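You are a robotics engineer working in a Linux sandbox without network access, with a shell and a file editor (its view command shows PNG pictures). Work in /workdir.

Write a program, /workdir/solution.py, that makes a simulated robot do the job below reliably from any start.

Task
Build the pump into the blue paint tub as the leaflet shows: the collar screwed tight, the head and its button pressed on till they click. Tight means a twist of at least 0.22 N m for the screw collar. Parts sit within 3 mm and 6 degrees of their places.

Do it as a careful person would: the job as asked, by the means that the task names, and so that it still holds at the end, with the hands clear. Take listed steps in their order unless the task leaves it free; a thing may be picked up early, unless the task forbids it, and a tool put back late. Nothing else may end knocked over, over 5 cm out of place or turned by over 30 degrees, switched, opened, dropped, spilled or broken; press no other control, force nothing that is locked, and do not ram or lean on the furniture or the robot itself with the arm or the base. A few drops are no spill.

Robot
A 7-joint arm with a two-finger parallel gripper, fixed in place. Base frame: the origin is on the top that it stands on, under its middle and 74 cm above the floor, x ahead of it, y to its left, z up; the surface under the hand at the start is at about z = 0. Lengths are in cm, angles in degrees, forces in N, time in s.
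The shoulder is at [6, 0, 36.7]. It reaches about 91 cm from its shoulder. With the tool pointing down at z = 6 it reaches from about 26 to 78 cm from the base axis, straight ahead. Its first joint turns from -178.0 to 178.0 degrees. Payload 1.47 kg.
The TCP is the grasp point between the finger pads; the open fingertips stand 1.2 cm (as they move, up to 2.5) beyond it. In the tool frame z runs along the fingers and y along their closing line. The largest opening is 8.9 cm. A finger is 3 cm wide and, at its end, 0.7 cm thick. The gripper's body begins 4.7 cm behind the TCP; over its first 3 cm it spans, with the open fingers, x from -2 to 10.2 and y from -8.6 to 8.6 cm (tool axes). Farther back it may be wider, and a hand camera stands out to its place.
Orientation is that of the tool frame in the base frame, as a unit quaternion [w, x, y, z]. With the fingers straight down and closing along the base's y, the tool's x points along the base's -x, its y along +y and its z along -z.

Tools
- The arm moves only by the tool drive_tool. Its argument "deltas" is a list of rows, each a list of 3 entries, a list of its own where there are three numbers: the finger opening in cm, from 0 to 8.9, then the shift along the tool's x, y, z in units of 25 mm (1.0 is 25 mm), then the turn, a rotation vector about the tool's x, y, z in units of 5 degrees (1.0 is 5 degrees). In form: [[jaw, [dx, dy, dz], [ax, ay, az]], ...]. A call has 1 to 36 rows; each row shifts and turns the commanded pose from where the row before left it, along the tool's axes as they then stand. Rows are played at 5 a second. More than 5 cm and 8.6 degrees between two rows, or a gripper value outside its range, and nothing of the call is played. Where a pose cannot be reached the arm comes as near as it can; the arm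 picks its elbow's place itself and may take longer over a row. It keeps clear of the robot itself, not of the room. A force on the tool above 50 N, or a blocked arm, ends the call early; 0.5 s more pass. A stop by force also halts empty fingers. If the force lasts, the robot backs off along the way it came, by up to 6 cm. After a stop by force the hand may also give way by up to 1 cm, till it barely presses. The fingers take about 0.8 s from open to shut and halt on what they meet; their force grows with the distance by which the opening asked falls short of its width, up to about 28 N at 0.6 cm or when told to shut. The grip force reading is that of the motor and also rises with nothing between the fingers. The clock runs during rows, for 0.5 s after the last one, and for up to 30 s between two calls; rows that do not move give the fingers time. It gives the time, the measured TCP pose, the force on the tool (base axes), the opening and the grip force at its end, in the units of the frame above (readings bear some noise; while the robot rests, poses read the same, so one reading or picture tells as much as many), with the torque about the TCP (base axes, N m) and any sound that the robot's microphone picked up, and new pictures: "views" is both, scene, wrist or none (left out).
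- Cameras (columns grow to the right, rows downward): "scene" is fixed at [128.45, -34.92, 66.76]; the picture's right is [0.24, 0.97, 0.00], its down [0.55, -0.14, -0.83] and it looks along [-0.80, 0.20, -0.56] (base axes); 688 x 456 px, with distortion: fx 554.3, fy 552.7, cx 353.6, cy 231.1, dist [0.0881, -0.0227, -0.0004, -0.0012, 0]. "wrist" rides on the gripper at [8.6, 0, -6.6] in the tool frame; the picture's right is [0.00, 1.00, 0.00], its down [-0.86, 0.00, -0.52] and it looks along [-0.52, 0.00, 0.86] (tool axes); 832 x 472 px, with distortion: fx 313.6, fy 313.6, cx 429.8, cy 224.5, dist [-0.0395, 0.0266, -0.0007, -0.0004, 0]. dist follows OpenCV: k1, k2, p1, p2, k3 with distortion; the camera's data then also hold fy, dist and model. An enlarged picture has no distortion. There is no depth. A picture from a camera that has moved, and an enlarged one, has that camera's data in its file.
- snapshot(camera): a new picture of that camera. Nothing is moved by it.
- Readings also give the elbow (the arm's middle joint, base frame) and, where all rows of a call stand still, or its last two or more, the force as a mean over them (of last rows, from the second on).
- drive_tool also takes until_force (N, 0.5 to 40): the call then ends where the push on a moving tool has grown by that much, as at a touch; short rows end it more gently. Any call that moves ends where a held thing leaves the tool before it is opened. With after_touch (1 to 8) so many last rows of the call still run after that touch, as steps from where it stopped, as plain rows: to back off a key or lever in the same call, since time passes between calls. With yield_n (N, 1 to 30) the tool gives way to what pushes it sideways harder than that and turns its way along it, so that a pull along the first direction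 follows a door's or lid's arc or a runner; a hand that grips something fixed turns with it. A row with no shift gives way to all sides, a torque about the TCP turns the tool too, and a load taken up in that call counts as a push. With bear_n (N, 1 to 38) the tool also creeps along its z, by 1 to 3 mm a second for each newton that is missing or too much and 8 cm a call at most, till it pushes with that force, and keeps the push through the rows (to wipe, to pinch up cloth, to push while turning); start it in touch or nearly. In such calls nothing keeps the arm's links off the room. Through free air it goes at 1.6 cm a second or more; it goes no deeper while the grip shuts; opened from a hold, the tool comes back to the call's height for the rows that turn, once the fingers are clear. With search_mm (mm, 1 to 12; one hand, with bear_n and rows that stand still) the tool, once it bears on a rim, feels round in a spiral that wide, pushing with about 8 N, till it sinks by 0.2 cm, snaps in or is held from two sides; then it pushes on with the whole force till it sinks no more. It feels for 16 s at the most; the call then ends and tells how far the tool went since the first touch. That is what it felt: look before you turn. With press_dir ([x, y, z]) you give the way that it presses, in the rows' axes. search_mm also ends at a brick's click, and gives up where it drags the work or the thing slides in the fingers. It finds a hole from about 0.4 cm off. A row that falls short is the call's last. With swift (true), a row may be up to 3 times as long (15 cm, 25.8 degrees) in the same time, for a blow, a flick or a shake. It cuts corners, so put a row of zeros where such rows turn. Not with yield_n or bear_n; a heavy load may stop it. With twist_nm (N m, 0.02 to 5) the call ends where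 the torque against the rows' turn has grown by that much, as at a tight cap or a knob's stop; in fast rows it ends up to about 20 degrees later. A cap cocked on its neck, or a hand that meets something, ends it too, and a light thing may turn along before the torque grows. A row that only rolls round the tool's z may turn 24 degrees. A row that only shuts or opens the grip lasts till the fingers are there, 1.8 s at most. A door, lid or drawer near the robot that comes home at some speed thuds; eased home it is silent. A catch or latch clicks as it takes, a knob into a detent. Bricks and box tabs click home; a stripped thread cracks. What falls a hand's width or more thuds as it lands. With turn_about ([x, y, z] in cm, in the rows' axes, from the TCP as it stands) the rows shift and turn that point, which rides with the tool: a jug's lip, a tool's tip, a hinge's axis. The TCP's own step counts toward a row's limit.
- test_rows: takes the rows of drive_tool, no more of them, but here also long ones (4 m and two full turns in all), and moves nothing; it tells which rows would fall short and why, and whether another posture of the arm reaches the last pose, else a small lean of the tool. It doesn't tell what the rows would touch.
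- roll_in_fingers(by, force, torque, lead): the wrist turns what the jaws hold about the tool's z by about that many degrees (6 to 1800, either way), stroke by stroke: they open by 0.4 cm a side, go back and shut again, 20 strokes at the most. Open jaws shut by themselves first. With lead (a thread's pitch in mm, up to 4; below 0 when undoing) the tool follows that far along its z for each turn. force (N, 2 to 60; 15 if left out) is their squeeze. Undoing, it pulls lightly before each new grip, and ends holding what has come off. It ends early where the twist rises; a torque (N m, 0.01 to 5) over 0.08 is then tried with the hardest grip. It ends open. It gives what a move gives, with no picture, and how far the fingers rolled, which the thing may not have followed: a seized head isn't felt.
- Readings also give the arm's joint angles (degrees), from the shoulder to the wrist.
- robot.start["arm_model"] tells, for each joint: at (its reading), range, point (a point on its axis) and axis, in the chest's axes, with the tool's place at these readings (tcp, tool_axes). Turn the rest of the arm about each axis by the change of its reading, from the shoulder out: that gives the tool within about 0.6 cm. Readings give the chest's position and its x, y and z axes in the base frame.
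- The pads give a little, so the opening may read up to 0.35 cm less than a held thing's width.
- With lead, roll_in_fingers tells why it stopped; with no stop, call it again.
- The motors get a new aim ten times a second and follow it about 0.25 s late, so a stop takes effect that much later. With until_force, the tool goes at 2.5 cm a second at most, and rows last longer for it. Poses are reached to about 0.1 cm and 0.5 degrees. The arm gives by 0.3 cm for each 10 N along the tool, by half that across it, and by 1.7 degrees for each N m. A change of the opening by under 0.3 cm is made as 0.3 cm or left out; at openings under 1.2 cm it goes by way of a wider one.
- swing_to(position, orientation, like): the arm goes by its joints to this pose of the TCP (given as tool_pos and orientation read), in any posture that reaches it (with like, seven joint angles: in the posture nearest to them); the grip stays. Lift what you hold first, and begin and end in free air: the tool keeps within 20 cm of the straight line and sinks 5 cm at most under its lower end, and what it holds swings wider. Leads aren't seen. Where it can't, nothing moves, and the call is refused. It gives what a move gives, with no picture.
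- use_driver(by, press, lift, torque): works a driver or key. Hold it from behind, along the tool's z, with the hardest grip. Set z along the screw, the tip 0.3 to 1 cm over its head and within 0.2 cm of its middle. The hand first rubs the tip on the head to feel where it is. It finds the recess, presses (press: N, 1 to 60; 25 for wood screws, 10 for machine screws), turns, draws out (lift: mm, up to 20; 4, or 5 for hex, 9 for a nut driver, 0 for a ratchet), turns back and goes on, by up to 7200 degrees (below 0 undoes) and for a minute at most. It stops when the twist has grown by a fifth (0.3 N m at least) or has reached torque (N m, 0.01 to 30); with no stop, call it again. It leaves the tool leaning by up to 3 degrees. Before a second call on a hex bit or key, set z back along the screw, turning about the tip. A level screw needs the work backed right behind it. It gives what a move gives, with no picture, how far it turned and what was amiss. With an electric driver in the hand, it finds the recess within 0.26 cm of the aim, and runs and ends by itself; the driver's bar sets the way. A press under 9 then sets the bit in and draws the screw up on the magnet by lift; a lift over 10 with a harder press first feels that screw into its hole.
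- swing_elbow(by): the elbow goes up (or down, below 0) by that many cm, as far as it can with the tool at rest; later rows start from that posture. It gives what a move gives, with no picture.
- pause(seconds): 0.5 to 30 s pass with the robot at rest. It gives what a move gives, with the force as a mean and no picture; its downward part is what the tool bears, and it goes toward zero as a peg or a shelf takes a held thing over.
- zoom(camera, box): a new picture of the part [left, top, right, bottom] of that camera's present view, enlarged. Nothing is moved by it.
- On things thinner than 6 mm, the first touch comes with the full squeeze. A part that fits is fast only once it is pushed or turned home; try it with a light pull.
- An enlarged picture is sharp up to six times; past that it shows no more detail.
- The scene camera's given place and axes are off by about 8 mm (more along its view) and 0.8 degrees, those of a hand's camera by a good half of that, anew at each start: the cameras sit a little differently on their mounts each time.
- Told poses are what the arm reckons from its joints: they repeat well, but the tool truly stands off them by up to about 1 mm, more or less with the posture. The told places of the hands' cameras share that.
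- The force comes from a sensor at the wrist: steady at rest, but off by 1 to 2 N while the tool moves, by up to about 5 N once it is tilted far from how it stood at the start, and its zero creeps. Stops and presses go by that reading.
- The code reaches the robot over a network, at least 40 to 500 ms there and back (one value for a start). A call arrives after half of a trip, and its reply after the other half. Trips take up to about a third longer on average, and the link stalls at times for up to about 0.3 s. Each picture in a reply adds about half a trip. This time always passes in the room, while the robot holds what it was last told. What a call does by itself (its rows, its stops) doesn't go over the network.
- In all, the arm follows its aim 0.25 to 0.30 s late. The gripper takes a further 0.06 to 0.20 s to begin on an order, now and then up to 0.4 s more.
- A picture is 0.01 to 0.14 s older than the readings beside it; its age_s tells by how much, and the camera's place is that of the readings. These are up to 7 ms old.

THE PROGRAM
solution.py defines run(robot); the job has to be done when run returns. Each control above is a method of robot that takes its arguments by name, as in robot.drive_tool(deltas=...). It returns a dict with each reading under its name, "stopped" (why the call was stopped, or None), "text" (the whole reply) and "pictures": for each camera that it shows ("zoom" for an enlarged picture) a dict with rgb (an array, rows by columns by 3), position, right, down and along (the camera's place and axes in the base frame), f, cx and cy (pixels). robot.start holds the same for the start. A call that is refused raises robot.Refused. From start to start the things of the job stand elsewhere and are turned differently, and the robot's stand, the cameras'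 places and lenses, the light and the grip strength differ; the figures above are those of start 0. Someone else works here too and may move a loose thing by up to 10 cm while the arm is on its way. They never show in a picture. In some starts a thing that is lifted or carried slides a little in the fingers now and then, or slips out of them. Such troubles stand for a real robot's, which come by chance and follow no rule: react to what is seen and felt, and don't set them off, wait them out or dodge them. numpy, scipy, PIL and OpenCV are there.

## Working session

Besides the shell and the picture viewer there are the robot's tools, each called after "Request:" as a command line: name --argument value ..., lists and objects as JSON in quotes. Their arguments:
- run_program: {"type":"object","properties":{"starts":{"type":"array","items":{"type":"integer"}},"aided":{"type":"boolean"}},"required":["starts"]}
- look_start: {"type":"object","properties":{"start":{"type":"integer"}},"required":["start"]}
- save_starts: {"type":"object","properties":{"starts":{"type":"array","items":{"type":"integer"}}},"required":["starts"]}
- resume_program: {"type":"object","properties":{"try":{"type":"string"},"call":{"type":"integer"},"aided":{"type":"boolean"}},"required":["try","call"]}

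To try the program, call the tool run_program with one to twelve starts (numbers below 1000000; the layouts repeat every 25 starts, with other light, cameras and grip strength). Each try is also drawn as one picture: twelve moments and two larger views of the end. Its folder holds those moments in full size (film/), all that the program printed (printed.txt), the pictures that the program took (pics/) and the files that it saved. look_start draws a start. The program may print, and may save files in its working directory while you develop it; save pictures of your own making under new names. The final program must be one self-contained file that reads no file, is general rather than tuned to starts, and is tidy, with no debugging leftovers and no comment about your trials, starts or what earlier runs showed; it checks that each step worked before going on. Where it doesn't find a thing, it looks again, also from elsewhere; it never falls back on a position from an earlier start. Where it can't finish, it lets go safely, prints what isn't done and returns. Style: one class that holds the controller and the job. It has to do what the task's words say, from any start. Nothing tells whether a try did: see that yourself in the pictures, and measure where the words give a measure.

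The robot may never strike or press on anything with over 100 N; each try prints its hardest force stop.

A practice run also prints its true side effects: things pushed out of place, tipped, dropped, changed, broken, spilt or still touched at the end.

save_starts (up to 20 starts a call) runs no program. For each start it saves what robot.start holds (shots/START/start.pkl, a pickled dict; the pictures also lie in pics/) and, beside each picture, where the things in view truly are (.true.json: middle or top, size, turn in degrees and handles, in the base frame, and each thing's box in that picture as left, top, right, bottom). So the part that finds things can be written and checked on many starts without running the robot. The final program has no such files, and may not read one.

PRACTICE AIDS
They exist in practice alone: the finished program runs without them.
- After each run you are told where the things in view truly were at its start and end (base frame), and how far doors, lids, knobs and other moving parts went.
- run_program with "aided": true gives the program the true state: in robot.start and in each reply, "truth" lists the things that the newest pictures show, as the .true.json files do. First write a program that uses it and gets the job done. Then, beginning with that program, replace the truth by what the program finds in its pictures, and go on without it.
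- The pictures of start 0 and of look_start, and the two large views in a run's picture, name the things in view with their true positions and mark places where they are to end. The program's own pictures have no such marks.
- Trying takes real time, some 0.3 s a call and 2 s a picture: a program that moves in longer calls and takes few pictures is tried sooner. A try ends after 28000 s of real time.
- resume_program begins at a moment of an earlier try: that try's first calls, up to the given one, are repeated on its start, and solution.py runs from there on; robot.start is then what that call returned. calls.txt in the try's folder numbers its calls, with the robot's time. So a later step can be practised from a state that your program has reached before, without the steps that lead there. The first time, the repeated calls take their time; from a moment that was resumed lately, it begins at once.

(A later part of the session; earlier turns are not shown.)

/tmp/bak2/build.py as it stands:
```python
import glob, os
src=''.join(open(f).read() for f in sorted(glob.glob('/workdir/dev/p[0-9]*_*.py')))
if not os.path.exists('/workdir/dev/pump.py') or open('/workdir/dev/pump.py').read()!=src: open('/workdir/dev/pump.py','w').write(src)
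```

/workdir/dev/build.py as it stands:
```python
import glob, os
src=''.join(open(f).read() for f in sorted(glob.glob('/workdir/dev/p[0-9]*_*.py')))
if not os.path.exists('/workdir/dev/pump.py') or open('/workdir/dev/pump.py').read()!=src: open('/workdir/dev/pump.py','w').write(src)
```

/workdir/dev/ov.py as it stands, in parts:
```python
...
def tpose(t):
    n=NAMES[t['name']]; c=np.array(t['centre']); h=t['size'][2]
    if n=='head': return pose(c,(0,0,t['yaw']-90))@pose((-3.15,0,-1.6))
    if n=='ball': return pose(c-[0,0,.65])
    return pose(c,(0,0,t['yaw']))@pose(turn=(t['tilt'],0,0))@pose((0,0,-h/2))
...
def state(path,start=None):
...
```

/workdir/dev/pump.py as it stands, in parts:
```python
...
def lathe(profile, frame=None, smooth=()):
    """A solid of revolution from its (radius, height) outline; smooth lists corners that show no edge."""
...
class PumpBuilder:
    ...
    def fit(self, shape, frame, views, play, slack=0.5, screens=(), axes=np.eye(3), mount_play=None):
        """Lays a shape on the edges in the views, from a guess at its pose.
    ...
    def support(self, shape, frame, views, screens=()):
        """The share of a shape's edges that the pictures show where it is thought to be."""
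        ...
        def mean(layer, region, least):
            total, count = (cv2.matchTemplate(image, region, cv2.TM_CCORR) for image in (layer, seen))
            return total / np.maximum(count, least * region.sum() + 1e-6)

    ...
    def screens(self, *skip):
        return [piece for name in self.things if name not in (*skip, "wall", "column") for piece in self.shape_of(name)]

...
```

View /workdir/runs/028_start35/film.png

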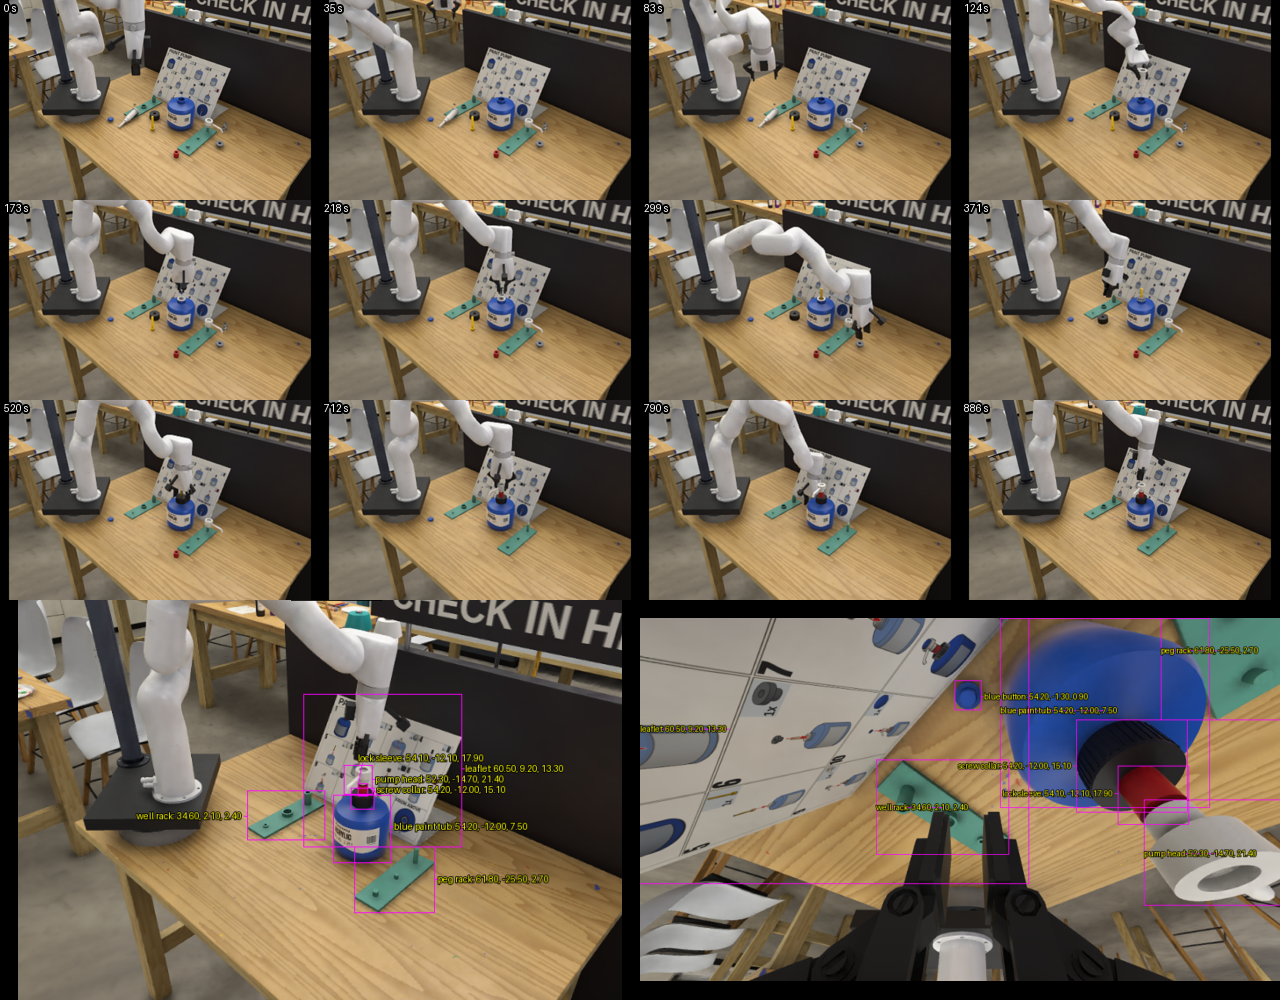

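```bash
cd /workdir && for d in runs/016* runs/017* runs/019* runs/020* runs/021* runs/025* runs/028*; do [ -f $d/log.txt ] && { echo "-- $d $(grep -c FORCED $d/log.txt) forced"; grep -E '!!|MOVED|heard thud' $d/log.txt | cut -c1-170 | head -12; }; done; python - <<'E'
import re,glob
for f in sorted(glob.glob('/workdir/runs/0[12][0-9]_*/log.txt')):
    for l in open(f):
        m=re.search(r'held (\w+) sup (\[.*?\]).*slid \[(.*?)\] \[(.*?)\]',l)
        if m:
            s=[float(x) for x in m[3].split()]; t=[float(x) for x in m[4].split()]
            if max(map(abs,s))>0.25 or max(map(abs,t))>4: print(f[14:26],m[1],m[2],s,t)
E
```

```text
-- runs/017_start0 0 forced
[556|778|1469|v60] !! DONE
-- runs/017_start10 0 forced
[617|987|1864|v65] !! DONE
-- runs/017_start27 0 forced
[53|104|196|v6] !! setback: the barrel is not between the fingers as it should be
[74|140|238|v10] !! setback: the barrel is not between the fingers as it should be
[96|176|273|v14] !! setback: the barrel is not between the fingers as it should be
[118|209|310|v18] !! setback: the barrel is not between the fingers as it should be
[140|246|350|v22] !! setback: the barrel is not between the fingers as it should be
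[163|285|388|v26] !! setback: the barrel is not between the fingers as it should be
[186|325|422|v30] !! setback: the barrel is not between the fingers as it should be
[188|331|426|v30] !! ['the barrel is not built in', 'the ball is not built in', 'the spring is not built in', 'the piston is not built in', 'the bush is not built in', 't
-- runs/017_start28 0 forced
[65|122|268|v7] !! setback: no clear way for the arm
[574|884|1666|v66] !! DONE
-- runs/017_start32 0 forced
[83|130|245|v10] !! setback: the barrel could not be lined up with the tub
   heard thud drive_tool
[591|818|1434|v68] !! setback: the button is not seen in its place
[644|875|1611|v73] !! DONE
-- runs/017_start34 0 forced
[107|199|327|v13] !! setback: the barrel could not be lined up with the tub
[651|1130|2019|v75] !! DONE
-- runs/017_start44 0 forced
   heard thud drive_tool
[186|261|389|v25] !! setback: the arm was stopped on its way (the held thing left the tool; the commanded pose is now the measured one)
[411|602|939|v53] !! setback: the sleeve slipped in the fingers or out of them
[615|846|1561|v74] !! DONE
-- runs/017_start5 0 forced
[547|769|1424|v63] !! DONE
-- runs/019_start27 0 forced
   heard thud drive_tool
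[192|295|378|v22] !! setback: the spring stuck on its way down
[672|1009|1523|v68] !! DONE
-- runs/019_start38 0 forced
[361|640|805|v43] !! setback: the sleeve slipped in the fingers or out of them
[550|914|1313|v64] !! DONE
-- runs/019_start40 0 forced
[555|729|1154|v61] !! DONE
-- runs/019_start41 0 forced
[565|793|1277|v63] !! DONE
-- runs/019_start42 0 forced
   heard thud drive_tool
[499|859|1151|v59] !! setback: the button is not between the fingers as it should be
[587|986|1394|v67] !! DONE
-- runs/019_start43 0 forced
[621|865|1410|v61] !! DONE
-- runs/021_start29 5 forced
   heard thud drive_tool
[62|116|182|v6] !! setback: the barrel slipped in the fingers or out of them
[131|203|278|v16] !! setback: the ball slipped in the fingers or out of them
   heard thud drive_tool
[202|289|371|v26] !! setback: the spring slipped in the fingers or out of them
[282|392|489|v38] !! setback: the piston slipped in the fingers or out of them
[342|461|569|v48] !! setback: the bush is not between the fingers as it should be
[368|498|598|v52] !! setback: the bush slipped in the fingers or out of them
[388|531|637|v57] !! setback: no clear way for the arm
[390|531|653|v62] !! setback: no clear way for the arm
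[392|531|669|v67] !! setback: no clear way for the arm
[394|531|682|v72] !! setback: no clear way for the arm
-- runs/021_start31 8 forced
   heard thud drive_tool
[59|106|188|v6] !! setback: the barrel slipped in the fingers or out of them
[131|196|292|v16] !! setback: the ball slipped in the fingers or out of them
[202|285|392|v26] !! setback: the spring slipped in the fingers or out of them
[275|380|507|v36] !! setback: the piston slipped in the fingers or out of them
[283|388|520|v41] !! setback: the piston can't be gripped where it lies
[380|520|660|v54] !! setback: the bush slipped in the fingers or out of them
[434|600|735|v61] !! setback: the bush is not between the fingers as it should be
[506|690|832|v71] !! setback: the collar slipped in the fingers or out of them
[636|927|1178|v82] !! setback: the sleeve slipped in the fingers or out of them
   heard thud drive_tool
[712|1019|1283|v92] !! setback: the head slipped in the fingers or out of them
-- runs/021_start33 8 forced
[57|100|157|v6] !! setback: the barrel slipped in the fingers or out of them
[122|187|265|v16] !! setback: the ball slipped in the fingers or out of them
   heard thud drive_tool
[192|273|358|v26] !! setback: the spring slipped in the fingers or out of them
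[211|303|391|v30] !! setback: the fingers met something beside the spring
[230|335|430|v34] !! setback: the fingers met something beside the spring
[303|432|548|v44] !! setback: the piston slipped in the fingers or out of them
[381|525|669|v55] !! setback: the bush slipped in the fingers or out of them
   heard thud drive_tool
[482|656|812|v69] !! setback: the collar slipped in the fingers or out of them
   heard thud drive_tool
[611|891|1146|v80] !! setback: the sleeve slipped in the fingers or out of them
-- runs/021_start36 1 forced
   heard thud drive_tool
[57|107|179|v6] !! setback: the barrel slipped in the fingers or out of them
[75|134|211|v10] !! setback: no clear way for the arm
[86|154|232|v14] !! setback: no clear way for the arm
[97|175|254|v18] !! setback: no clear way for the arm
[108|195|274|v22] !! setback: no clear way for the arm
[119|215|295|v26] !! setback: no clear way for the arm
[130|236|317|v30] !! setback: no clear way for the arm
[130|236|317|v30] !! ['the barrel is not built in', 'the ball is not built in', 'the spring is not built in', 'the piston is not built in', 'the bush is not built in', 't
-- runs/021_start37 8 forced
[57|110|172|v6] !! setback: the barrel slipped in the fingers or out of them
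[127|207|282|v16] !! setback: the ball slipped in the fingers or out of them
   heard thud drive_tool
[202|315|395|v26] !! setback: the spring slipped in the fingers or out of them
[255|393|502|v31] !! setback: the spring stuck on its way down
[337|511|632|v41] !! setback: the piston slipped in the fingers or out of them
[413|615|732|v51] !! setback: the bush slipped in the fingers or out of them
[471|693|821|v62] !! setback: the collar is no longer where it was
[497|733|849|v66] !! setback: the collar slipped in the fingers or out of them
[618|974|1179|v77] !! setback: the sleeve slipped in the fingers or out of them
[699|1084|1305|v87] !! setback: the head slipped in the fingers or out of them
   heard thud, thud drive_tool
-- runs/021_start39 8 forced
   heard thud drive_tool
[63|115|180|v6] !! setback: the barrel slipped in the fingers or out of them
[143|209|285|v17] !! setback: the ball slipped in the fingers or out of them
   heard thud drive_tool
   heard thud drive_tool
[212|294|376|v27] !! setback: the spring slipped in the fingers or out of them
[224|314|403|v32] !! setback: the spring is no longer where it was
[235|333|428|v37] !! setback: the spring is no longer where it was
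[278|390|504|v42] !! setback: the spring stuck on its way down
[354|490|615|v52] !! setback: the piston slipped in the fingers or out of them
   heard thud drive_tool
[429|574|704|v63] !! setback: the bush slipped in the fingers or out of them
-- runs/025_start54 0 forced
[147|217|281|v18] !! setback: the spring is not between the fingers as it should be
[612|851|1284|v65] !! DONE
-- runs/025_start56 0 forced
   heard thud drive_tool
[507|818|1147|v56] !! setback: the button is not between the fingers as it should be
[601|946|1360|v64] !! DONE
-- runs/025_start58 0 forced
[578|830|1275|v61] !! DONE
-- runs/025_start61 0 forced
[509|848|1159|v57] !! setback: the button is not between the fingers as it should be
[633|1036|1455|v66] !! DONE
-- runs/025_start62 0 forced
   heard thud drive_tool
[588|777|1179|v62] !! DONE
-- runs/025_start64 0 forced
[604|869|1302|v65] !! DONE
-- runs/028_start30 0 forced
[58|115|226|v6] !! setback: the barrel slipped in the fingers or out of them
[580|856|1367|v66] !! DONE
-- runs/028_start35 0 forced
[274|359|565|v36] !! setback: the collar is not between the fingers as it should be
   heard thud swing_to
[525|749|1276|v60] !! setback: the arm was stopped on its way (the held thing left the tool; the commanded pose is now the measured one)
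[566|795|1321|v67] !! setback: the arm was stopped on its way (the held thing left the tool; the commanded pose is now the measured one)
[589|817|1348|v73] !! setback: the button can't be gripped where it lies
[598|832|1363|v76] !! setback: the button can't be gripped where it lies
[607|847|1377|v79] !! setback: the button can't be gripped where it lies
[616|863|1393|v82] !! setback: the button can't be gripped where it lies
[625|878|1407|v85] !! setback: the button can't be gripped where it lies
[626|886|1411|v85] !! ['the button is not built in']
-- runs/028_start52 0 forced
[601|814|1397|v64] !! DONE
-- runs/028_start53 0 forced
   heard thud drive_tool
[583|823|1442|v62] !! DONE
-- runs/028_start57 0 forced
   heard thud drive_tool
[566|853|1481|v60] !! DONE
-- runs/028_start59 0 forced
   heard thud drive_tool
[590|874|1562|v62] !! DONE
-- runs/028_start63 0 forced
[565|764|1361|v61] !! DONE
-- runs/028_start65 0 forced
   heard thud drive_tool
[560|849|1386|v61] !! DONE
017_start10/ head ['0.61', '0.70'] [-0.26, -0.08, 0.11] [-0.1, -0.0, 0.6]
017_start32/ barrel ['0.76', '0.00'] [-0.26, -0.03, -0.14] [0.5, -1.2, -0.8]
017_start34/ ball ['0.54', '0.64'] [-0.07, 0.03, 0.09] [-0.0, -22.0, -0.0]
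017_start34/ ball ['0.69', '0.61'] [0.14, -0.0, -0.08] [-0.0, -10.0, -0.0]
017_start44/ piston ['0.71', '0.75'] [-0.3, -0.07, 0.28] [-0.5, 4.4, 0.0]
017_start5/l ball ['0.45', '0.43'] [-0.15, -0.03, -0.25] [0.0, -10.0, -0.0]
018_start11/ spring ['0.08', '0.32'] [-0.86, 0.06, -0.43] [-0.3, 2.2, -0.0]
018_start11/ spring ['0.53', '0.57'] [0.15, -0.03, 0.55] [-0.1, 6.7, 0.0]
018_start11/ spring ['0.83', '0.16'] [-0.32, -0.01, -0.13] [0.0, -0.7, -0.0]
018_start12/ barrel ['0.30', '0.14'] [0.31, 0.14, -2.34] [-0.1, 27.2, -1.0]
018_start12/ ball ['0.52', '0.48'] [-0.49, 0.02, 0.51] [-0.0, -22.0, -0.0]
018_start12/ ball ['0.50', '0.36'] [0.21, 0.03, -0.25] [-0.0, -22.0, -0.0]
018_start12/ spring ['0.42', '0.03'] [-0.93, -0.09, 0.19] [0.1, -0.3, 0.0]
018_start27/ barrel ['0.74', '0.93'] [-0.11, -0.06, 0.71] [0.1, -1.1, -0.3]
018_start27/ ball ['0.42', '0.39'] [0.06, 0.03, -0.08] [-0.0, 10.0, -0.0]
018_start27/ spring ['0.81', '0.67'] [0.27, 0.02, 0.0] [-0.0, -0.1, 0.7]
018_start27/ piston ['0.35', '0.47'] [0.52, 0.03, 0.45] [-0.3, 1.5, 0.0]
018_start27/ collar ['0.21', '0.14'] [-0.55, 0.0, -0.73] [0.1, 6.2, -0.1]
018_start6/l ball ['0.58', '0.13'] [-0.78, -0.0, -0.42] [0.0, -10.0, 0.0]
018_start6/l ball ['0.50', '0.00'] [-0.19, -0.01, -0.11] [0.0, 10.0, 0.0]
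018_start6/l ball ['0.58', '0.08'] [-0.29, 0.0, -0.28] [-0.0, -0.0, -0.0]
018_start6/l ball ['0.58', '0.00'] [0.1, 0.01, -0.06] [-0.0, 10.0, -0.0]
018_start6/l ball ['0.57', '0.07'] [0.4, 0.01, -0.18] [-0.0, 22.0, -0.0]
018_start6/l ball ['0.56', '0.00'] [-0.52, -0.01, 0.31] [0.0, -22.0, 0.0]
018_start6/l ball ['0.60', '0.18'] [-0.08, 0.0, 0.51] [-0.0, -22.0, -0.0]
018_start6/l ball ['0.64', '0.00'] [-0.17, 0.01, 0.45] [-0.0, -10.0, -0.0]
018_start6/l ball ['0.63', '0.36'] [0.23, 0.01, -0.29] [-0.0, 10.0, -0.0]
018_start6/l ball ['0.58', '0.00'] [0.09, -0.0, -0.24] [0.0, 10.0, 0.0]
018_start6/l ball ['0.52', '0.12'] [-0.25, 0.01, 0.41] [-0.0, -22.0, -0.0]
018_start7/l barrel ['0.34', '0.15'] [-0.31, 0.07, 1.36] [0.2, -15.0, -1.2]
018_start8/l barrel ['0.31', '0.11'] [0.06, -0.03, 0.59] [-0.9, 11.9, -1.2]
018_start8/l spring ['0.17', '0.21'] [-0.31, 0.01, -0.45] [0.1, 13.9, 0.0]
019_start27/ spring ['0.73', '0.65'] [-0.65, -0.07, 0.62] [-0.4, 1.2, -0.0]
019_start27/ spring ['0.66', '0.58'] [-0.37, 0.01, 0.34] [0.3, -1.3, 0.0]
019_start38/ head ['0.76', '0.77'] [-0.26, -0.03, 0.04] [0.2, 0.2, 0.1]
019_start40/ ball ['0.59', '0.32'] [-0.62, -0.01, 0.56] [0.0, 0.0, 0.0]
019_start40/ spring ['0.69', '0.52'] [-0.31, -0.04, 0.43] [-0.2, -18.8, -0.0]
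019_start40/ spring ['0.66', '0.50'] [0.49, -0.04, -0.55] [0.1, -1.0, 0.0]
019_start41/ ball ['0.36', '0.35'] [-0.66, -0.01, -0.7] [-0.0, -0.0, -0.0]
019_start41/ piston ['0.63', '0.15'] [0.12, 0.07, 0.45] [1.1, -6.5, -0.1]
019_start41/ piston ['0.68', '0.51'] [-0.18, 0.02, -0.37] [-0.1, 7.2, 0.0]
019_start43/ ball ['0.46', '0.31'] [0.29, 0.0, -0.44] [-0.0, -0.0, -0.0]
019_start43/ spring ['0.71', '0.37'] [-0.32, 0.08, 0.21] [0.3, -1.0, 0.0]
021_start37/ spring ['0.62', '0.53'] [0.0, 0.09, 0.79] [0.0, 0.0, -0.0]
025_start61/ collar ['0.41', '0.61'] [0.0, 0.07, -0.75] [-0.0, -0.0, 0.0]
025_start61/ button ['0.62', '0.70'] [0.29, 0.06, -0.07] [-0.4, -0.5, -0.0]
028_start63/ piston ['0.75', '0.59'] [-0.01, 0.04, 0.32] [-0.1, -3.3, -0.0]
```

```bash
cd /workdir && cat dev/mont.py; cat dev/ov.py; python dev/mont.py 2 800 1 runs/028_start35/v059_pick_button_0.jpg runs/028_start35/v064_loc_button_0.jpg runs/028_start35/v066_pick_button_0.jpg runs/028_start35/v071_loc_button_0.jpg
```

```text
import sys, cv2, numpy as np, pickle, os
def load(f):
    if f.endswith('.pkl'): return pickle.load(open(f,'rb'))['pic']['rgb'][:,:,::-1].copy()
    return cv2.imread(f)
def mont(fs,cols=3,w=520,crop=1.0,out='/workdir/viz/a.png',label=True):
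    ims=[]
    for f in fs:
        im=load(f) if isinstance(f,str) else f
        H,W=im.shape[:2]; c=int(W*(1-crop)/2); im=im[:,c:W-c]
        im=cv2.resize(im,(w,int(round(im.shape[0]*w/im.shape[1]))),interpolation=cv2.INTER_AREA)
        if label and isinstance(f,str): cv2.putText(im,os.path.basename(f)[:-4],(4,14),0,.5,(0,255,255),1)
        ims.append(im)
    h=max(i.shape[0] for i in ims); ims=[cv2.copyMakeBorder(i,0,h-i.shape[0],0,0,0) for i in ims]
    while len(ims)%cols: ims.append(np.zeros_like(ims[0]))
    cv2.imwrite(out,np.vstack([np.hstack(ims[i:i+cols]) for i in range(0,len(ims),cols)]))
if __name__=='__main__': mont(sys.argv[4:],int(sys.argv[1]),int(sys.argv[2]),float(sys.argv[3]))
exec(open('/workdir/dev/build.py').read())
from pump import *
from sv import SV
from mont import mont
import time,pickle,glob,os
np.set_printoptions(precision=2,suppress=True,linewidth=160)
NAMES={'blue paint tub':'tub','pump barrel':'barrel','valve ball':'ball','pump spring':'spring','pump piston':'piston','guide bush':'bush','lock sleeve':'sleeve','screw collar':'collar','pump head':'head','blue button':'button','leaflet':'leaflet','well rack':'well rack','peg rack':'peg rack'}
def tpose(t):
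    n=NAMES[t['name']]; c=np.array(t['centre']); h=t['size'][2]
    if n=='head': return pose(c,(0,0,t['yaw']-90))@pose((-3.15,0,-1.6))
    if n=='ball': return pose(c-[0,0,.65])
    return pose(c,(0,0,t['yaw']))@pose(turn=(t['tilt'],0,0))@pose((0,0,-h/2))
def draw(b,v,shapes,k=1,col=(0,255,255)):
    im=np.ascontiguousarray(v['rgb'][:,:,::-1].clip(0,255).astype(np.uint8))
    if k!=1: im=cv2.resize(im,None,fx=k,fy=k,interpolation=cv2.INTER_CUBIC)
    for sh in shapes:
        _,px,_=b.edge_points(v,sh,[])
        for p in px: cv2.circle(im,tuple(np.round(((p+.5)*k-.5)*8).astype(int)),8,col,-1,cv2.LINE_AA,3)
    return im
class Fake:
    def __init__(s,k): s.start=pickle.load(open(f'/workdir/shots/{k}/start.pkl','rb'))
def offline(k):
    b=PumpBuilder(Fake(k)); b.mounts['wrist']=pickle.load(open('/workdir/dev/mounts.pkl','rb'))[k][0]; return b
def state(path,start=None):
    import re
    k=int(re.search(r'start(\d+)',path).group(1)) if start is None else start
    f=Fake(k if os.path.exists(f'/workdir/shots/{k}') else 0); sp=os.path.dirname(path)+'/start.pkl'
    if os.path.exists(sp): f.start=pickle.load(open(sp,'rb'))
    b=PumpBuilder(f); d=pickle.load(open(path,'rb')); b.things['column']=pose(); d['things'].setdefault('column',pose())
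    for key in('things','mounts','hold','held','built','tool','angles','opening','label','table'):
        if key in d: setattr(b,key,d[key])
    if 'angles' not in d: b.angles=b.postures(b.tool[None])[0][0]
    def revive(v):
        sm=cv2.GaussianBlur(np.asarray(v['raw'],np.float32),(0,0),.9); return dict(v,rgb=sm,tone=np.sqrt(sm+8)*24)
    return b,[revive(v) for v in d['views']],d['truth']
```

View /workdir/viz/a.png

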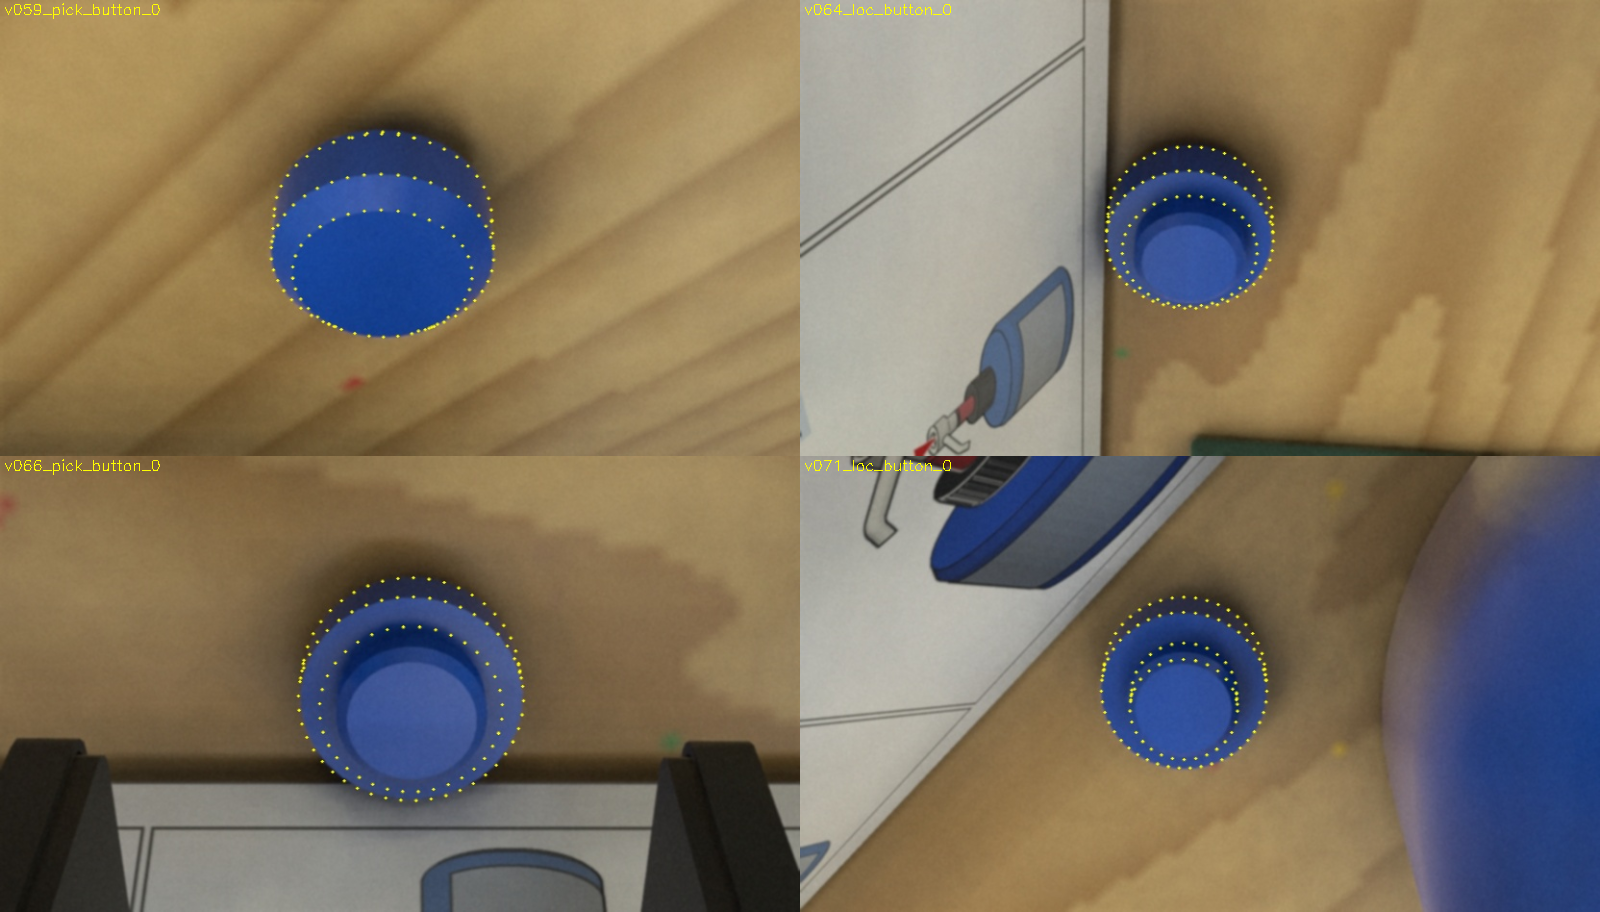

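```bash
cd /workdir && grep -h "plan button direct  lean" runs/01[79]*/log.txt runs/02[58]*/log.txt | sort | uniq -c | sort -k6,6n | cut -c1-100; for d in 017_start44 019_start38 028_start30; do echo == $d; grep -B6 -A3 -E '!! setback: the (\w+ slipped|arm was)' runs/$d/log.txt | cut -c1-200; done; cat dev/fit0.py | head -40
```

```text
      1    plan button direct  lean 0 [-0.    0.    3.28] 0.2s
      1    plan button direct  lean 0 [-0.    0.    3.28] 0.3s
      1    plan button direct  lean 0 [-0.26  0.97  3.28] 0.4s
      1    plan button direct  lean 0 [-0.71 -0.71  3.28] 0.3s
      2    plan button direct  lean 0 [-0.26 -0.97  3.28] 0.3s
      4    plan button direct  lean 0 [0.   0.   3.28] 0.2s
      5    plan button direct  lean 0 [0.   0.   3.28] 0.3s
      1    plan button direct  lean 10 [ 0.53 -0.53  3.5 ] 0.4s
      1    plan button direct  lean 10 [ 0.64 -0.37  3.5 ] 0.4s
      1    plan button direct  lean 10 [-0.   -0.74  3.5 ] 0.3s
      1    plan button direct  lean 10 [-0.53 -0.53  3.5 ] 0.1s
      1    plan button direct  lean 20 [-0.2   0.34  3.64] 0.4s
      1    plan button direct  lean 30 [-0.06  0.    3.68] 0.1s
      1    plan button direct  lean 30 [-0.06  0.02  3.68] 0.2s
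      2    plan button direct  lean 30 [-0.06  0.    3.68] 0.2s
== 017_start44
   stack ['scene'] [0.11 0.02] 0.63 err [-0.06  0.06  0.08] 
[170|239|368|v22] locate piston 1.37 ['0.90@0', '0.47@92', '0.36@91'] [59.42 23.27  0.  ] err [-0.08  0.07 -0.05] lean 0/0
   plan piston direct lean 0 [0.  0.  6.5] 0.5s
[174|246|374|v24] pick piston sup 0.93 d 0.04 err [-0.05  0.04 -0.03] lean 0/0 tool lean 0
   stack ['scene'] [0.11 0.02] 0.65 err [-0.06  0.06  0.08] 
   STOPPED swing_to the held thing left the tool; the commanded pose is now the measured one [55.93, 23.25, 18.98] [1.1, 2.5, 4.5]
[186|261|389|v25] !! setback: the arm was stopped on its way (the held thing left the tool; the commanded pose is now the measured one)
[187|262|390|v25] == piston
   stack ['scene'] [0.11 0.02] 0.62 err [-0.06  0.06  0.08] 
[190|262|393|v26] seated piston 0.12 [ 0.35  0.2  12.68] err [-14.06  -2.5   12.63] lean 1/0
--
[389|571|907|v49] == sleeve
   stack ['scene'] [-0.01  0.  ] 0.79 err [-0.11  0.08  0.08] 
[397|581|919|v50] locate sleeve 1.15 ['0.96@0', '0.38@90', '0.37@89'] [58.43 19.    0.02] err [-0.07  0.1   0.02] lean 0/0
   plan sleeve direct lean 0 [0. 0. 3.] 0.6s
[401|588|927|v52] pick sleeve sup 0.96 d 0.02 err [-0.07  0.09  0.04] lean 0/0 tool lean 0
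   STOPPED drive_tool stopped in row 5: the held thing left the tool; the commanded pose is now the measured one [58.4, 19.05, 9.09] [-0.2, 0.2, 0.2]
[411|602|939|v53] !! setback: the sleeve slipped in the fingers or out of them
[412|603|941|v53] == sleeve
   stack ['scene'] [-0.  0.] 0.78 err [-0.1   0.09  0.08] 
[419|612|952|v54] locate sleeve 1.37 ['0.83@0', '0.29@87', '0.28@92'] [66.52 19.62  0.82] err [0.02 0.12 0.02] lean 0/180
== 019_start38
[339|604|774|v39] == sleeve
   stack ['scene'] [-0.    0.05] 0.76 err [0.04 0.13 0.06] lea
[347|616|785|v40] locate sleeve 1.26 ['0.96@0', '0.29@90', '0.29@90'] [75.28 -0.21  0.04] err [0.08 0.09 0.04] lean 0/0
   plan sleeve direct  lean 0 [0. 0. 3.] 0.5s
[351|624|792|v42] pick sleeve sup 0.96 d 0.03 err [0.06 0.09 0.06] lean 0/0 tool lean 0
   STOPPED drive_tool stopped in row 5: the held thing left the tool; the commanded pose is now the measured one [75.28, -0.14, 9.16] [0.0, 0.0, 0.3]
[361|640|805|v43] !! setback: the sleeve slipped in the fingers or out of them
[362|641|806|v43] == sleeve
   stack ['scene'] [0.   0.04] 0.73 err [0.05 0.13 0.06] lea
[369|650|817|v44] locate sleeve 1.39 ['0.83@0', '0.40@87', '0.39@93'] [80.13 -0.84  0.06] err [0.03 0.16 0.06] lean 0/180
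== 028_start30
[36|52|166|v2] == barrel
   stack ['scene'] [0. 0.] 0.82 err [ 0.01  0.12 -0.01] 
[44|93|201|v3] locate barrel 1.30 ['0.90@85', '0.90@85', '0.34@89'] [11.34 32.43  0.8 ] err [ 0.02  0.05 -0.05] lean 85/85
   plan barrel direct  lean 60 [ 0.    1.18 11.29] 0.7s
[48|101|209|v5] pick barrel sup 0.88 d 0.04 err [-0.01  0.05 -0.02] lean 85/85 tool lean 25
   STOPPED drive_tool stopped in row 5: the held thing left the tool; the commanded pose is now the measured one [15.47, 42.72, 9.03] [-0.2, -0.2, -0.1]
[58|115|226|v6] !! setback: the barrel slipped in the fingers or out of them
[59|117|227|v6] == barrel
   stack ['scene'] [0.   0.03] 0.77 err [ 0.01  0.15 -0.01] 
[66|128|244|v7] locate barrel 1.30 ['0.81@85', '0.29@81'] [12.29 35.28  0.85] err [0.05 0.13 0.01] lean 85/85
import sys; sys.path.insert(0,'/workdir/dev')
from lib import *
from scipy.optimize import least_squares
from mont import mont
def frame(a):
    a=unit(a); x=unit(np.cross(a,[0,0,1.]) if abs(a[2])<.9 else np.cross([0,1.,0],a)); return np.stack([x,np.cross(a,x),a],1)
def solid(prof):
    m=np.zeros((1000,500),np.uint8); cv2.fillPoly(m,[np.round(np.array(prof)*50*16).astype(np.int32)+[0,16*20]],1,shift=4)
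    return cv2.erode(m,np.ones((3,3),np.uint8))
def outline(prof,o,R,eye,skip=(),ds=.15):
    """returns (index i, fraction s, angle phi, kind) of visible edge points"""
    prof=np.array(prof,float); e=R.T@(eye-o); rho=np.hypot(*e[:2]); pe=np.arctan2(e[1],e[0]); L=[]
    for i,(r,z) in enumerate(prof):
        if r>0 and i not in skip:
            n=int(np.clip(2*np.pi*r/ds,24,120)); L+= [(i,0,p,0) for p in np.arange(n)*2*np.pi/n]
        if i+1<len(prof):
            d=prof[i+1]-prof[i]; l=np.linalg.norm(d); nr,nz=d[1]/l,-d[0]/l
            if nr>.05:
                c=(nr*r-nz*(e[2]-z))/(nr*rho)
                if abs(c)<1:
                    n=int(np.clip(l/ds,2,40))
                    L+=[(i,s,pe+g*np.arccos(c),1) for g in(1,-1) for s in (np.arange(n)+.5)/n]
    L=np.array(L); X,T=local(prof,L)
    m=solid(prof); t=np.r_[.06:1:.05,1:16:.15]; P=X[:,None]+unit(e-X)[:,None]*t[:,None]
    ri=np.clip(np.round(np.hypot(P[...,0],P[...,1])*50).astype(int),0,499); zi=np.clip(np.round(P[...,2]*50+20).astype(int),0,999)
    return L[~m[zi,ri].any(1)]
def local(prof,L):
    prof=np.array(prof,float); i=L[:,0].astype(int); j=np.minimum(i+1,len(prof)-1); d=prof[j]-prof[i]; rz=prof[i]+d*L[:,1:2]; c,s=np.cos(L[:,2]),np.sin(L[:,2])
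    X=np.stack([rz[:,0]*c,rz[:,0]*s,rz[:,1]],1)
    T=np.where(L[:,3:4]==0,np.stack([-s,c,0*c],1),np.stack([d[:,0]*c,d[:,0]*s,d[:,1]],1))
    return X,unit(T)
def campose(pic,cal):
    A=np.array([pic['right'],pic['down'],pic['along']]); u,_,v=np.linalg.svd(A); A=u@v
    return pic['position']+A.T@cal[:3], rot(np.radians(cal[3:6]))@A
def proj(pic,cal,X):
    c,A=campose(pic,cal); v=(X-c)@A.T
    k=1+(cal[6] if len(cal)>6 else 0)
    return v[...,:2]/v[...,2:]*pic['f']*k+[pic['cx'],pic['cy']]
def edges(pic,u,n,rng):
    if 'img' not in pic: pic['img']=cv2.GaussianBlur(pic['rgb'].astype(np.float32),(0,0),.8)
```

```bash
cd /workdir && grep -H "locate " runs/01[789]*/log.txt runs/02*/log.txt | python -c "
import sys,re
for l in sys.stdin:
    m=re.search(r'runs/(\S+?)/log.txt:\[(\d+)\|.*?\|v(\d+)\] locate (\w+) (\S+) (\[.*?\]) .*lean (\d+)/(\d+)',l)
    if not m: continue
    f=[(float(a),int(b)) for a,b in re.findall(r'(\d\.\d+)@(\d+)',m[6])]
    n=m[4]; est,tr=int(m[7]),int(m[8])
    sym=n in('spring','sleeve','ball')
    d=lambda a,b: min(abs(a-b),abs(180-a-b)) if sym else abs(a-b)
    others=[s for s,l_ in f if d(l_,f[0][1])>20]
    marg=f[0][0]-max(others,default=0)
    if n!='ball' and (d(est,tr)>15 or marg<0.2): print(m[1],'v'+m[3],n,f,'truth',tr,'WRONG' if d(est,tr)>15 else '')
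"
cat > dev/t38.py <<'E'
from ov import *
import pump
files=['v064_loc_button','v066_pick_button','v071_loc_button','v074_loc_button','v080_loc_button']
S=[state('/workdir/runs/028_start35/%s.pkl'%f) for f in files]
for r0,h,r1 in itertools.product((.78,.82,.86),(.12,.2,.3),(.95,1.0)):
    sh=[lathe([(0,0),(r0,0),(r1,h),(r1,.7),(1.5,.7),(1.5,1.41),(1.2,1.7),(0,1.7)])]
    out=[]
    for b,V,T in S:
        F=tpose(T['button']); F=b.fit(sh,F,V,[1,1,.1,0,0,0],.5,b.screens('button')); out.append(b.support(sh,F,V,b.screens('button')))
    print(r0,h,r1,np.round(out,2),'%.3f'%np.mean(out))
E
cd dev && OMP_NUM_THREADS=1 python t38.py
```

```text
017_start10 v15 spring [(0.46, 90), (0.4, 90), (0.37, 90)] truth 0 WRONG
017_start10 v16 spring [(0.3, 90), (0.3, 91), (0.07, 90)] truth 0 WRONG
017_start10 v17 spring [(0.44, 90), (0.42, 91), (0.34, 89)] truth 0 WRONG
017_start10 v19 spring [(0.42, 90), (0.41, 89), (0.39, 90)] truth 0 WRONG
017_start10 v26 piston [(0.72, 0), (0.55, 92), (0.36, 94)] truth 0 
017_start28 v20 spring [(0.78, 0), (0.68, 95), (0.57, 90)] truth 0 
017_start5 v16 spring [(0.77, 0), (0.61, 96), (0.58, 92)] truth 0 
018_start11 v38 spring [(0.35, 90), (0.22, 90), (0.12, 90)] truth 0 WRONG
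018_start11 v39 spring [(0.35, 85), (0.22, 91), (0.21, 88)] truth 0 WRONG
018_start11 v40 spring [(0.34, 90), (0.2, 91), (0.16, 0)] truth 0 WRONG
018_start11 v41 spring [(0.28, 89), (0.26, 92), (0.18, 0)] truth 0 WRONG
018_start11 v43 spring [(0.33, 90), (0.25, 90), (0.22, 90)] truth 0 WRONG
018_start11 v44 spring [(0.28, 89), (0.24, 90), (0.24, 89)] truth 0 WRONG
018_start11 v45 spring [(0.26, 92), (0.24, 91), (0.23, 89)] truth 0 WRONG
018_start11 v46 spring [(0.37, 92), (0.21, 89), (0.07, 92)] truth 0 WRONG
018_start11 v48 spring [(0.34, 90), (0.24, 90), (0.21, 91)] truth 0 WRONG
018_start11 v49 spring [(0.28, 92), (0.27, 88), (0.26, 91)] truth 0 WRONG
018_start11 v50 spring [(0.31, 93), (0.23, 93), (0.16, 94)] truth 0 WRONG
018_start11 v51 spring [(0.27, 92), (0.21, 89), (0.17, 90)] truth 0 WRONG
018_start11 v52 spring [(0.4, 87), (0.36, 93), (0.32, 93)] truth 0 WRONG
018_start11 v54 spring [(0.33, 90), (0.21, 90), (0.2, 91)] truth 0 WRONG
018_start11 v55 spring [(0.26, 89), (0.24, 90), (0.22, 87)] truth 0 WRONG
018_start11 v56 spring [(0.26, 89), (0.21, 89), (0.16, 0)] truth 0 WRONG
018_start11 v57 spring [(0.21, 91), (0.18, 90), (0.16, 0)] truth 0 WRONG
018_start11 v59 spring [(0.33, 90), (0.25, 90), (0.21, 90)] truth 0 WRONG
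018_start11 v60 spring [(0.26, 89), (0.25, 91), (0.24, 94)] truth 0 WRONG
018_start11 v61 spring [(0.3, 89), (0.25, 89), (0.21, 91)] truth 0 WRONG
018_start11 v62 spring [(0.27, 92), (0.26, 91), (0.16, 0)] truth 0 WRONG
018_start12 v29 spring [(0.78, 0), (0.62, 95), (0.54, 90)] truth 0 
018_start12 v44 spring [(0.6, 87), (0.58, 96), (0.56, 0)] truth 90 
018_start12 v59 spring [(0.52, 93), (0.46, 89), (0.46, 0)] truth 90 
018_start27 v27 spring [(0.75, 0), (0.57, 92), (0.55, 97)] truth 0 
018_start27 v34 spring [(0.52, 91), (0.46, 0), (0.45, 87)] truth 90 
018_start8 v25 spring [(0.75, 0), (0.58, 89), (0.53, 87)] truth 0 
018_start8 v62 bush [(0.26, 45), (0.07, 180), (0.04, 53)] truth 4 WRONG
019_start27 v18 spring [(0.77, 0), (0.58, 91), (0.57, 91)] truth 0 
019_start27 v23 spring [(0.75, 0), (0.57, 96), (0.54, 86)] truth 0 
019_start38 v15 spring [(0.75, 0), (0.63, 95), (0.6, 90)] truth 0 
019_start41 v15 spring [(0.81, 0), (0.62, 93), (0.61, 90)] truth 0 
019_start42 v18 spring [(0.8, 0), (0.64, 85), (0.59, 90)] truth 0 
019_start43 v15 spring [(0.74, 0), (0.63, 90), (0.58, 90)] truth 0 
021_start31 v23 spring [(0.76, 0), (0.57, 90), (0.57, 91)] truth 0 
021_start33 v23 spring [(0.8, 0), (0.63, 90), (0.62, 89)] truth 0 
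021_start33 v35 spring [(0.69, 88), (0.64, 91), (0.52, 0)] truth 90 
021_start33 v57 bush [(0.81, 180), (0.36, 0), (0.3, 55)] truth 0 WRONG
021_start37 v23 spring [(0.78, 0), (0.65, 92), (0.64, 91)] truth 0 
021_start37 v32 spring [(0.75, 0), (0.64, 89), (0.6, 90)] truth 175 
021_start37 v94 head [(0.25, 94), (0.24, 2), (0.17, 3)] truth 90 
021_start39 v29 spring [(0.69, 92), (0.66, 88), (0.66, 89)] truth 109 WRONG
021_start39 v34 spring [(0.7, 90), (0.69, 90), (0.5, 0)] truth 109 WRONG
021_start39 v38 spring [(0.68, 90), (0.66, 91), (0.49, 0)] truth 109 WRONG
025_start54 v15 spring [(0.76, 0), (0.64, 94), (0.62, 90)] truth 0 
025_start54 v19 spring [(0.74, 0), (0.67, 89), (0.62, 95)] truth 0 
025_start56 v15 spring [(0.77, 0), (0.71, 92), (0.66, 91)] truth 0 
025_start58 v15 spring [(0.77, 0), (0.64, 97), (0.62, 93)] truth 0 
025_start61 v15 spring [(0.77, 0), (0.64, 96), (0.61, 91)] truth 0 
025_start62 v15 spring [(0.77, 0), (0.64, 95), (0.57, 100)] truth 0 
026_start58 v17 button [(0.44, 0), (0.37, 180), (0.34, 180)] truth 90 WRONG
026_start58 v18 button [(0.25, 180), (0.24, 0), (0.24, 180)] truth 90 WRONG
026_start58 v19 button [(0.24, 0), (0.21, 180)] truth 90 WRONG
026_start58 v20 button [(0.43, 0), (0.35, 180), (0.35, 180)] truth 90 WRONG
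026_start58 v22 button [(0.37, 0), (0.33, 180), (0.32, 180)] truth 90 WRONG
026_start58 v23 button [(0.29, 180), (0.29, 0), (0.27, 180)] truth 90 WRONG
026_start58 v24 button [(0.24, 180), (0.23, 180), (0.21, 0)] truth 90 WRONG
026_start58 v25 button [(0.41, 0), (0.36, 180), (0.3, 180)] truth 90 WRONG
026_start58 v27 button [(0.37, 180), (0.31, 0)] truth 90 WRONG
026_start58 v28 button [(0.28, 0), (0.28, 180), (0.25, 180)] truth 90 WRONG
026_start58 v29 button [(0.28, 180), (0.28, 180), (0.25, 0)] truth 90 WRONG
026_start58 v30 button [(0.44, 0), (0.35, 180), (0.32, 180)] truth 90 WRONG
026_start58 v32 button [(0.38, 0), (0.34, 180), (0.31, 180)] truth 90 WRONG
026_start58 v33 button [(0.28, 0), (0.27, 180), (0.25, 180)] truth 90 WRONG
026_start58 v34 button [(0.25, 0), (0.24, 0), (0.24, 180)] truth 90 WRONG
026_start58 v35 button [(0.38, 0), (0.33, 180), (0.32, 180)] truth 90 WRONG
026_start58 v37 button [(0.41, 0), (0.36, 180), (0.36, 180)] truth 90 WRONG
026_start58 v38 button [(0.3, 180), (0.28, 180), (0.28, 0)] truth 90 WRONG
026_start58 v39 button [(0.28, 0), (0.25, 0), (0.22, 180)] truth 90 WRONG
026_start58 v40 button [(0.42, 0), (0.35, 180), (0.31, 180)] truth 90 WRONG
026_start58 v42 button [(0.38, 0), (0.35, 180), (0.35, 180)] truth 90 WRONG
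026_start58 v43 button [(0.27, 180), (0.26, 0)] truth 90 WRONG
026_start58 v44 button [(0.28, 180), (0.25, 180), (0.24, 0)] truth 90 WRONG
026_start58 v45 button [(0.4, 0), (0.37, 180), (0.37, 180)] truth 90 WRONG
027_start58 v20 button [(0.74, 180), (0.63, 0), (0.45, 51)] truth 180 
028_start35 v15 spring [(0.7, 0), (0.65, 88), (0.61, 88)] truth 0 
028_start35 v64 button [(0.8, 0), (0.74, 180), (0.51, 81)] truth 180 WRONG
028_start35 v71 button [(0.73, 180), (0.56, 0), (0.44, 44)] truth 180 
028_start35 v74 button [(0.73, 180), (0.64, 0), (0.47, 44)] truth 180 
028_start35 v77 button [(0.74, 180), (0.64, 0), (0.42, 43)] truth 180 
028_start35 v80 button [(0.75, 180), (0.66, 0), (0.43, 44)] truth 180 
028_start35 v83 button [(0.76, 180), (0.69, 0), (0.46, 44)] truth 180 
028_start53 v15 spring [(0.41, 90), (0.33, 90), (0.28, 90)] truth 0 WRONG
028_start53 v16 spring [(0.77, 0), (0.64, 89), (0.62, 87)] truth 0 
028_start53 v22 piston [(0.59, 0), (0.49, 94), (0.36, 88)] truth 0 
028_start57 v15 spring [(0.8, 0), (0.73, 93), (0.62, 94)] truth 0 
028_start63 v16 spring [(0.74, 0), (0.63, 95), (0.58, 92)] truth 0 
028_start65 v15 spring [(0.76, 0), (0.66, 92), (0.63, 98)] truth 0 
0.78 0.12 0.95 [0.72 0.63 0.65 0.63 0.64] 0.654
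0.78 0.12 1.0 [0.71 0.75 0.76 0.73 0.74] 0.739
0.78 0.2 0.95 [0.73 0.61 0.62 0.61 0.64] 0.644
0.78 0.2 1.0 [0.81 0.78 0.77 0.75 0.76] 0.775
0.78 0.3 0.95 [0.78 0.7  0.7  0.71 0.71] 0.721
0.78 0.3 1.0 [0.75 0.82 0.76 0.75 0.77] 0.772
0.82 0.12 0.95 [0.75 0.68 0.73 0.73 0.72] 0.723
0.82 0.12 1.0 [0.74 0.83 0.83 0.81 0.83] 0.807
0.82 0.2 0.95 [0.84 0.67 0.73 0.73 0.75] 0.744
0.82 0.2 1.0 [0.83 0.84 0.83 0.81 0.84] 0.830
0.82 0.3 0.95 [0.81 0.76 0.78 0.79 0.8 ] 0.789
0.82 0.3 1.0 [0.76 0.87 0.83 0.81 0.81] 0.817
0.86 0.12 0.95 [0.8  0.73 0.78 0.77 0.77] 0.770
0.86 0.12 1.0 [0.81 0.9  0.9  0.87 0.88] 0.872
0.86 0.2 0.95 [0.87 0.77 0.76 0.78 0.76] 0.785
0.86 0.2 1.0 [0.88 0.9  0.89 0.88 0.88] 0.886
0.86 0.3 0.95 [0.87 0.84 0.84 0.87 0.85] 0.853
0.86 0.3 1.0 [0.81 0.92 0.89 0.87 0.87] 0.870
```

```bash
cd /workdir && cp -r dev/p[0-9]*_*.py dev/bak3/ 2>/dev/null; mkdir -p dev/bak4 && cp dev/p[0-9]*_*.py dev/bak4/; ls runs/028_start35/pics | head -30; cat runs/028_start35/pics/$(ls runs/028_start35/pics | grep json | sed -n 20p); sed -i 's/for r0,h,r1 in itertools.product(.*/for r0,h,r1 in itertools.product((.85,.87,.9),(.15,.2,.25),(.98,1.0,1.02)):/' dev/t38.py; cd dev && OMP_NUM_THREADS=1 python t38.py; grep -n "# dev" p7_look.py; cat ed.py
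```

```text
000_scene.json
000_scene.png
000_wrist.json
000_wrist.png
001_zoom.json
001_zoom.png
004_zoom.json
004_zoom.png
008_zoom.json
008_zoom.png
012_zoom.json
012_zoom.png
015_zoom.json
015_zoom.png
019_zoom.json
019_zoom.png
020_zoom.json
020_zoom.png
024_zoom.json
024_zoom.png
027_zoom.json
027_zoom.png
031_zoom.json
031_zoom.png
034_zoom.json
034_zoom.png
038_zoom.json
038_zoom.png
047_zoom.json
047_zoom.png
{"position": [42.63, -122.66, 84.77], "right": [0.9999, -0.0123, 0.0], "down": [-0.0067, -0.5426, -0.84], "along": [0.0104, 0.8399, -0.5426], "f": 2526.8, "cx": 183.9, "cy": 167.9, "age_s": 0.036}0.85 0.15 0.98 [0.89 0.9  0.88 0.87 0.89] 0.885
0.85 0.15 1.0 [0.9  0.9  0.89 0.88 0.89] 0.891
0.85 0.15 1.02 [0.85 0.91 0.88 0.87 0.87] 0.876
0.85 0.2 0.98 [0.93 0.92 0.89 0.87 0.89] 0.901
0.85 0.2 1.0 [0.89 0.9  0.89 0.88 0.9 ] 0.891
0.85 0.2 1.02 [0.86 0.91 0.89 0.88 0.89] 0.884
0.85 0.25 0.98 [0.89 0.93 0.87 0.87 0.88] 0.888
0.85 0.25 1.0 [0.84 0.9  0.9  0.88 0.89] 0.882
0.85 0.25 1.02 [0.86 0.9  0.89 0.88 0.88] 0.883
0.87 0.15 0.98 [0.83 0.83 0.84 0.83 0.84] 0.833
0.87 0.15 1.0 [0.87 0.88 0.89 0.88 0.89] 0.881
0.87 0.15 1.02 [0.84 0.86 0.88 0.86 0.86] 0.861
0.87 0.2 0.98 [0.89 0.87 0.89 0.87 0.87] 0.878
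0.87 0.2 1.0 [0.88 0.86 0.9  0.88 0.88] 0.881
0.87 0.2 1.02 [0.88 0.85 0.89 0.87 0.87] 0.872
0.87 0.25 0.98 [0.87 0.86 0.87 0.87 0.85] 0.865
0.87 0.25 1.0 [0.86 0.83 0.89 0.87 0.87] 0.865
0.87 0.25 1.02 [0.89 0.86 0.88 0.88 0.88] 0.876
0.9 0.15 0.98 [0.8  0.77 0.76 0.74 0.78] 0.771
0.9 0.15 1.0 [0.8  0.82 0.83 0.8  0.83] 0.816
0.9 0.15 1.02 [0.83 0.8  0.81 0.79 0.82] 0.809
0.9 0.2 0.98 [0.87 0.85 0.82 0.8  0.84] 0.837
0.9 0.2 1.0 [0.85 0.82 0.84 0.83 0.84] 0.833
0.9 0.2 1.02 [0.84 0.82 0.84 0.83 0.85] 0.835
0.9 0.25 0.98 [0.87 0.86 0.81 0.79 0.83] 0.833
0.9 0.25 1.0 [0.81 0.85 0.85 0.83 0.84] 0.837
0.9 0.25 1.02 [0.8  0.83 0.84 0.82 0.84] 0.824
98:        self.report("tuned", [self.support(shape, tub, [view]) for view in views])  # dev
176:                    self.report(name, score, found, close)  # dev
182:    def report(self, *what):  # dev
183:        pass  # dev
184:  # dev
215:        self.report("stack", frame, shown, views)  # dev
271:        self.report("bore", name, shown, share, view)  # dev
284:            self.report("seated", name, frame, shown, views)  # dev
def sub(p,*pairs):
    s=open(p).read()
    for a,b in pairs:
        assert s.count(a)==1,(p,a,s.count(a)); s=s.replace(a,b)
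    open(p,'w').write(s)
def cut(p,a,b,new):
    s=open(p).read(); i=s.index(a); j=s.index(b,i) if b else len(s); open(p,'w').write(s[:i]+new+s[j:])
```

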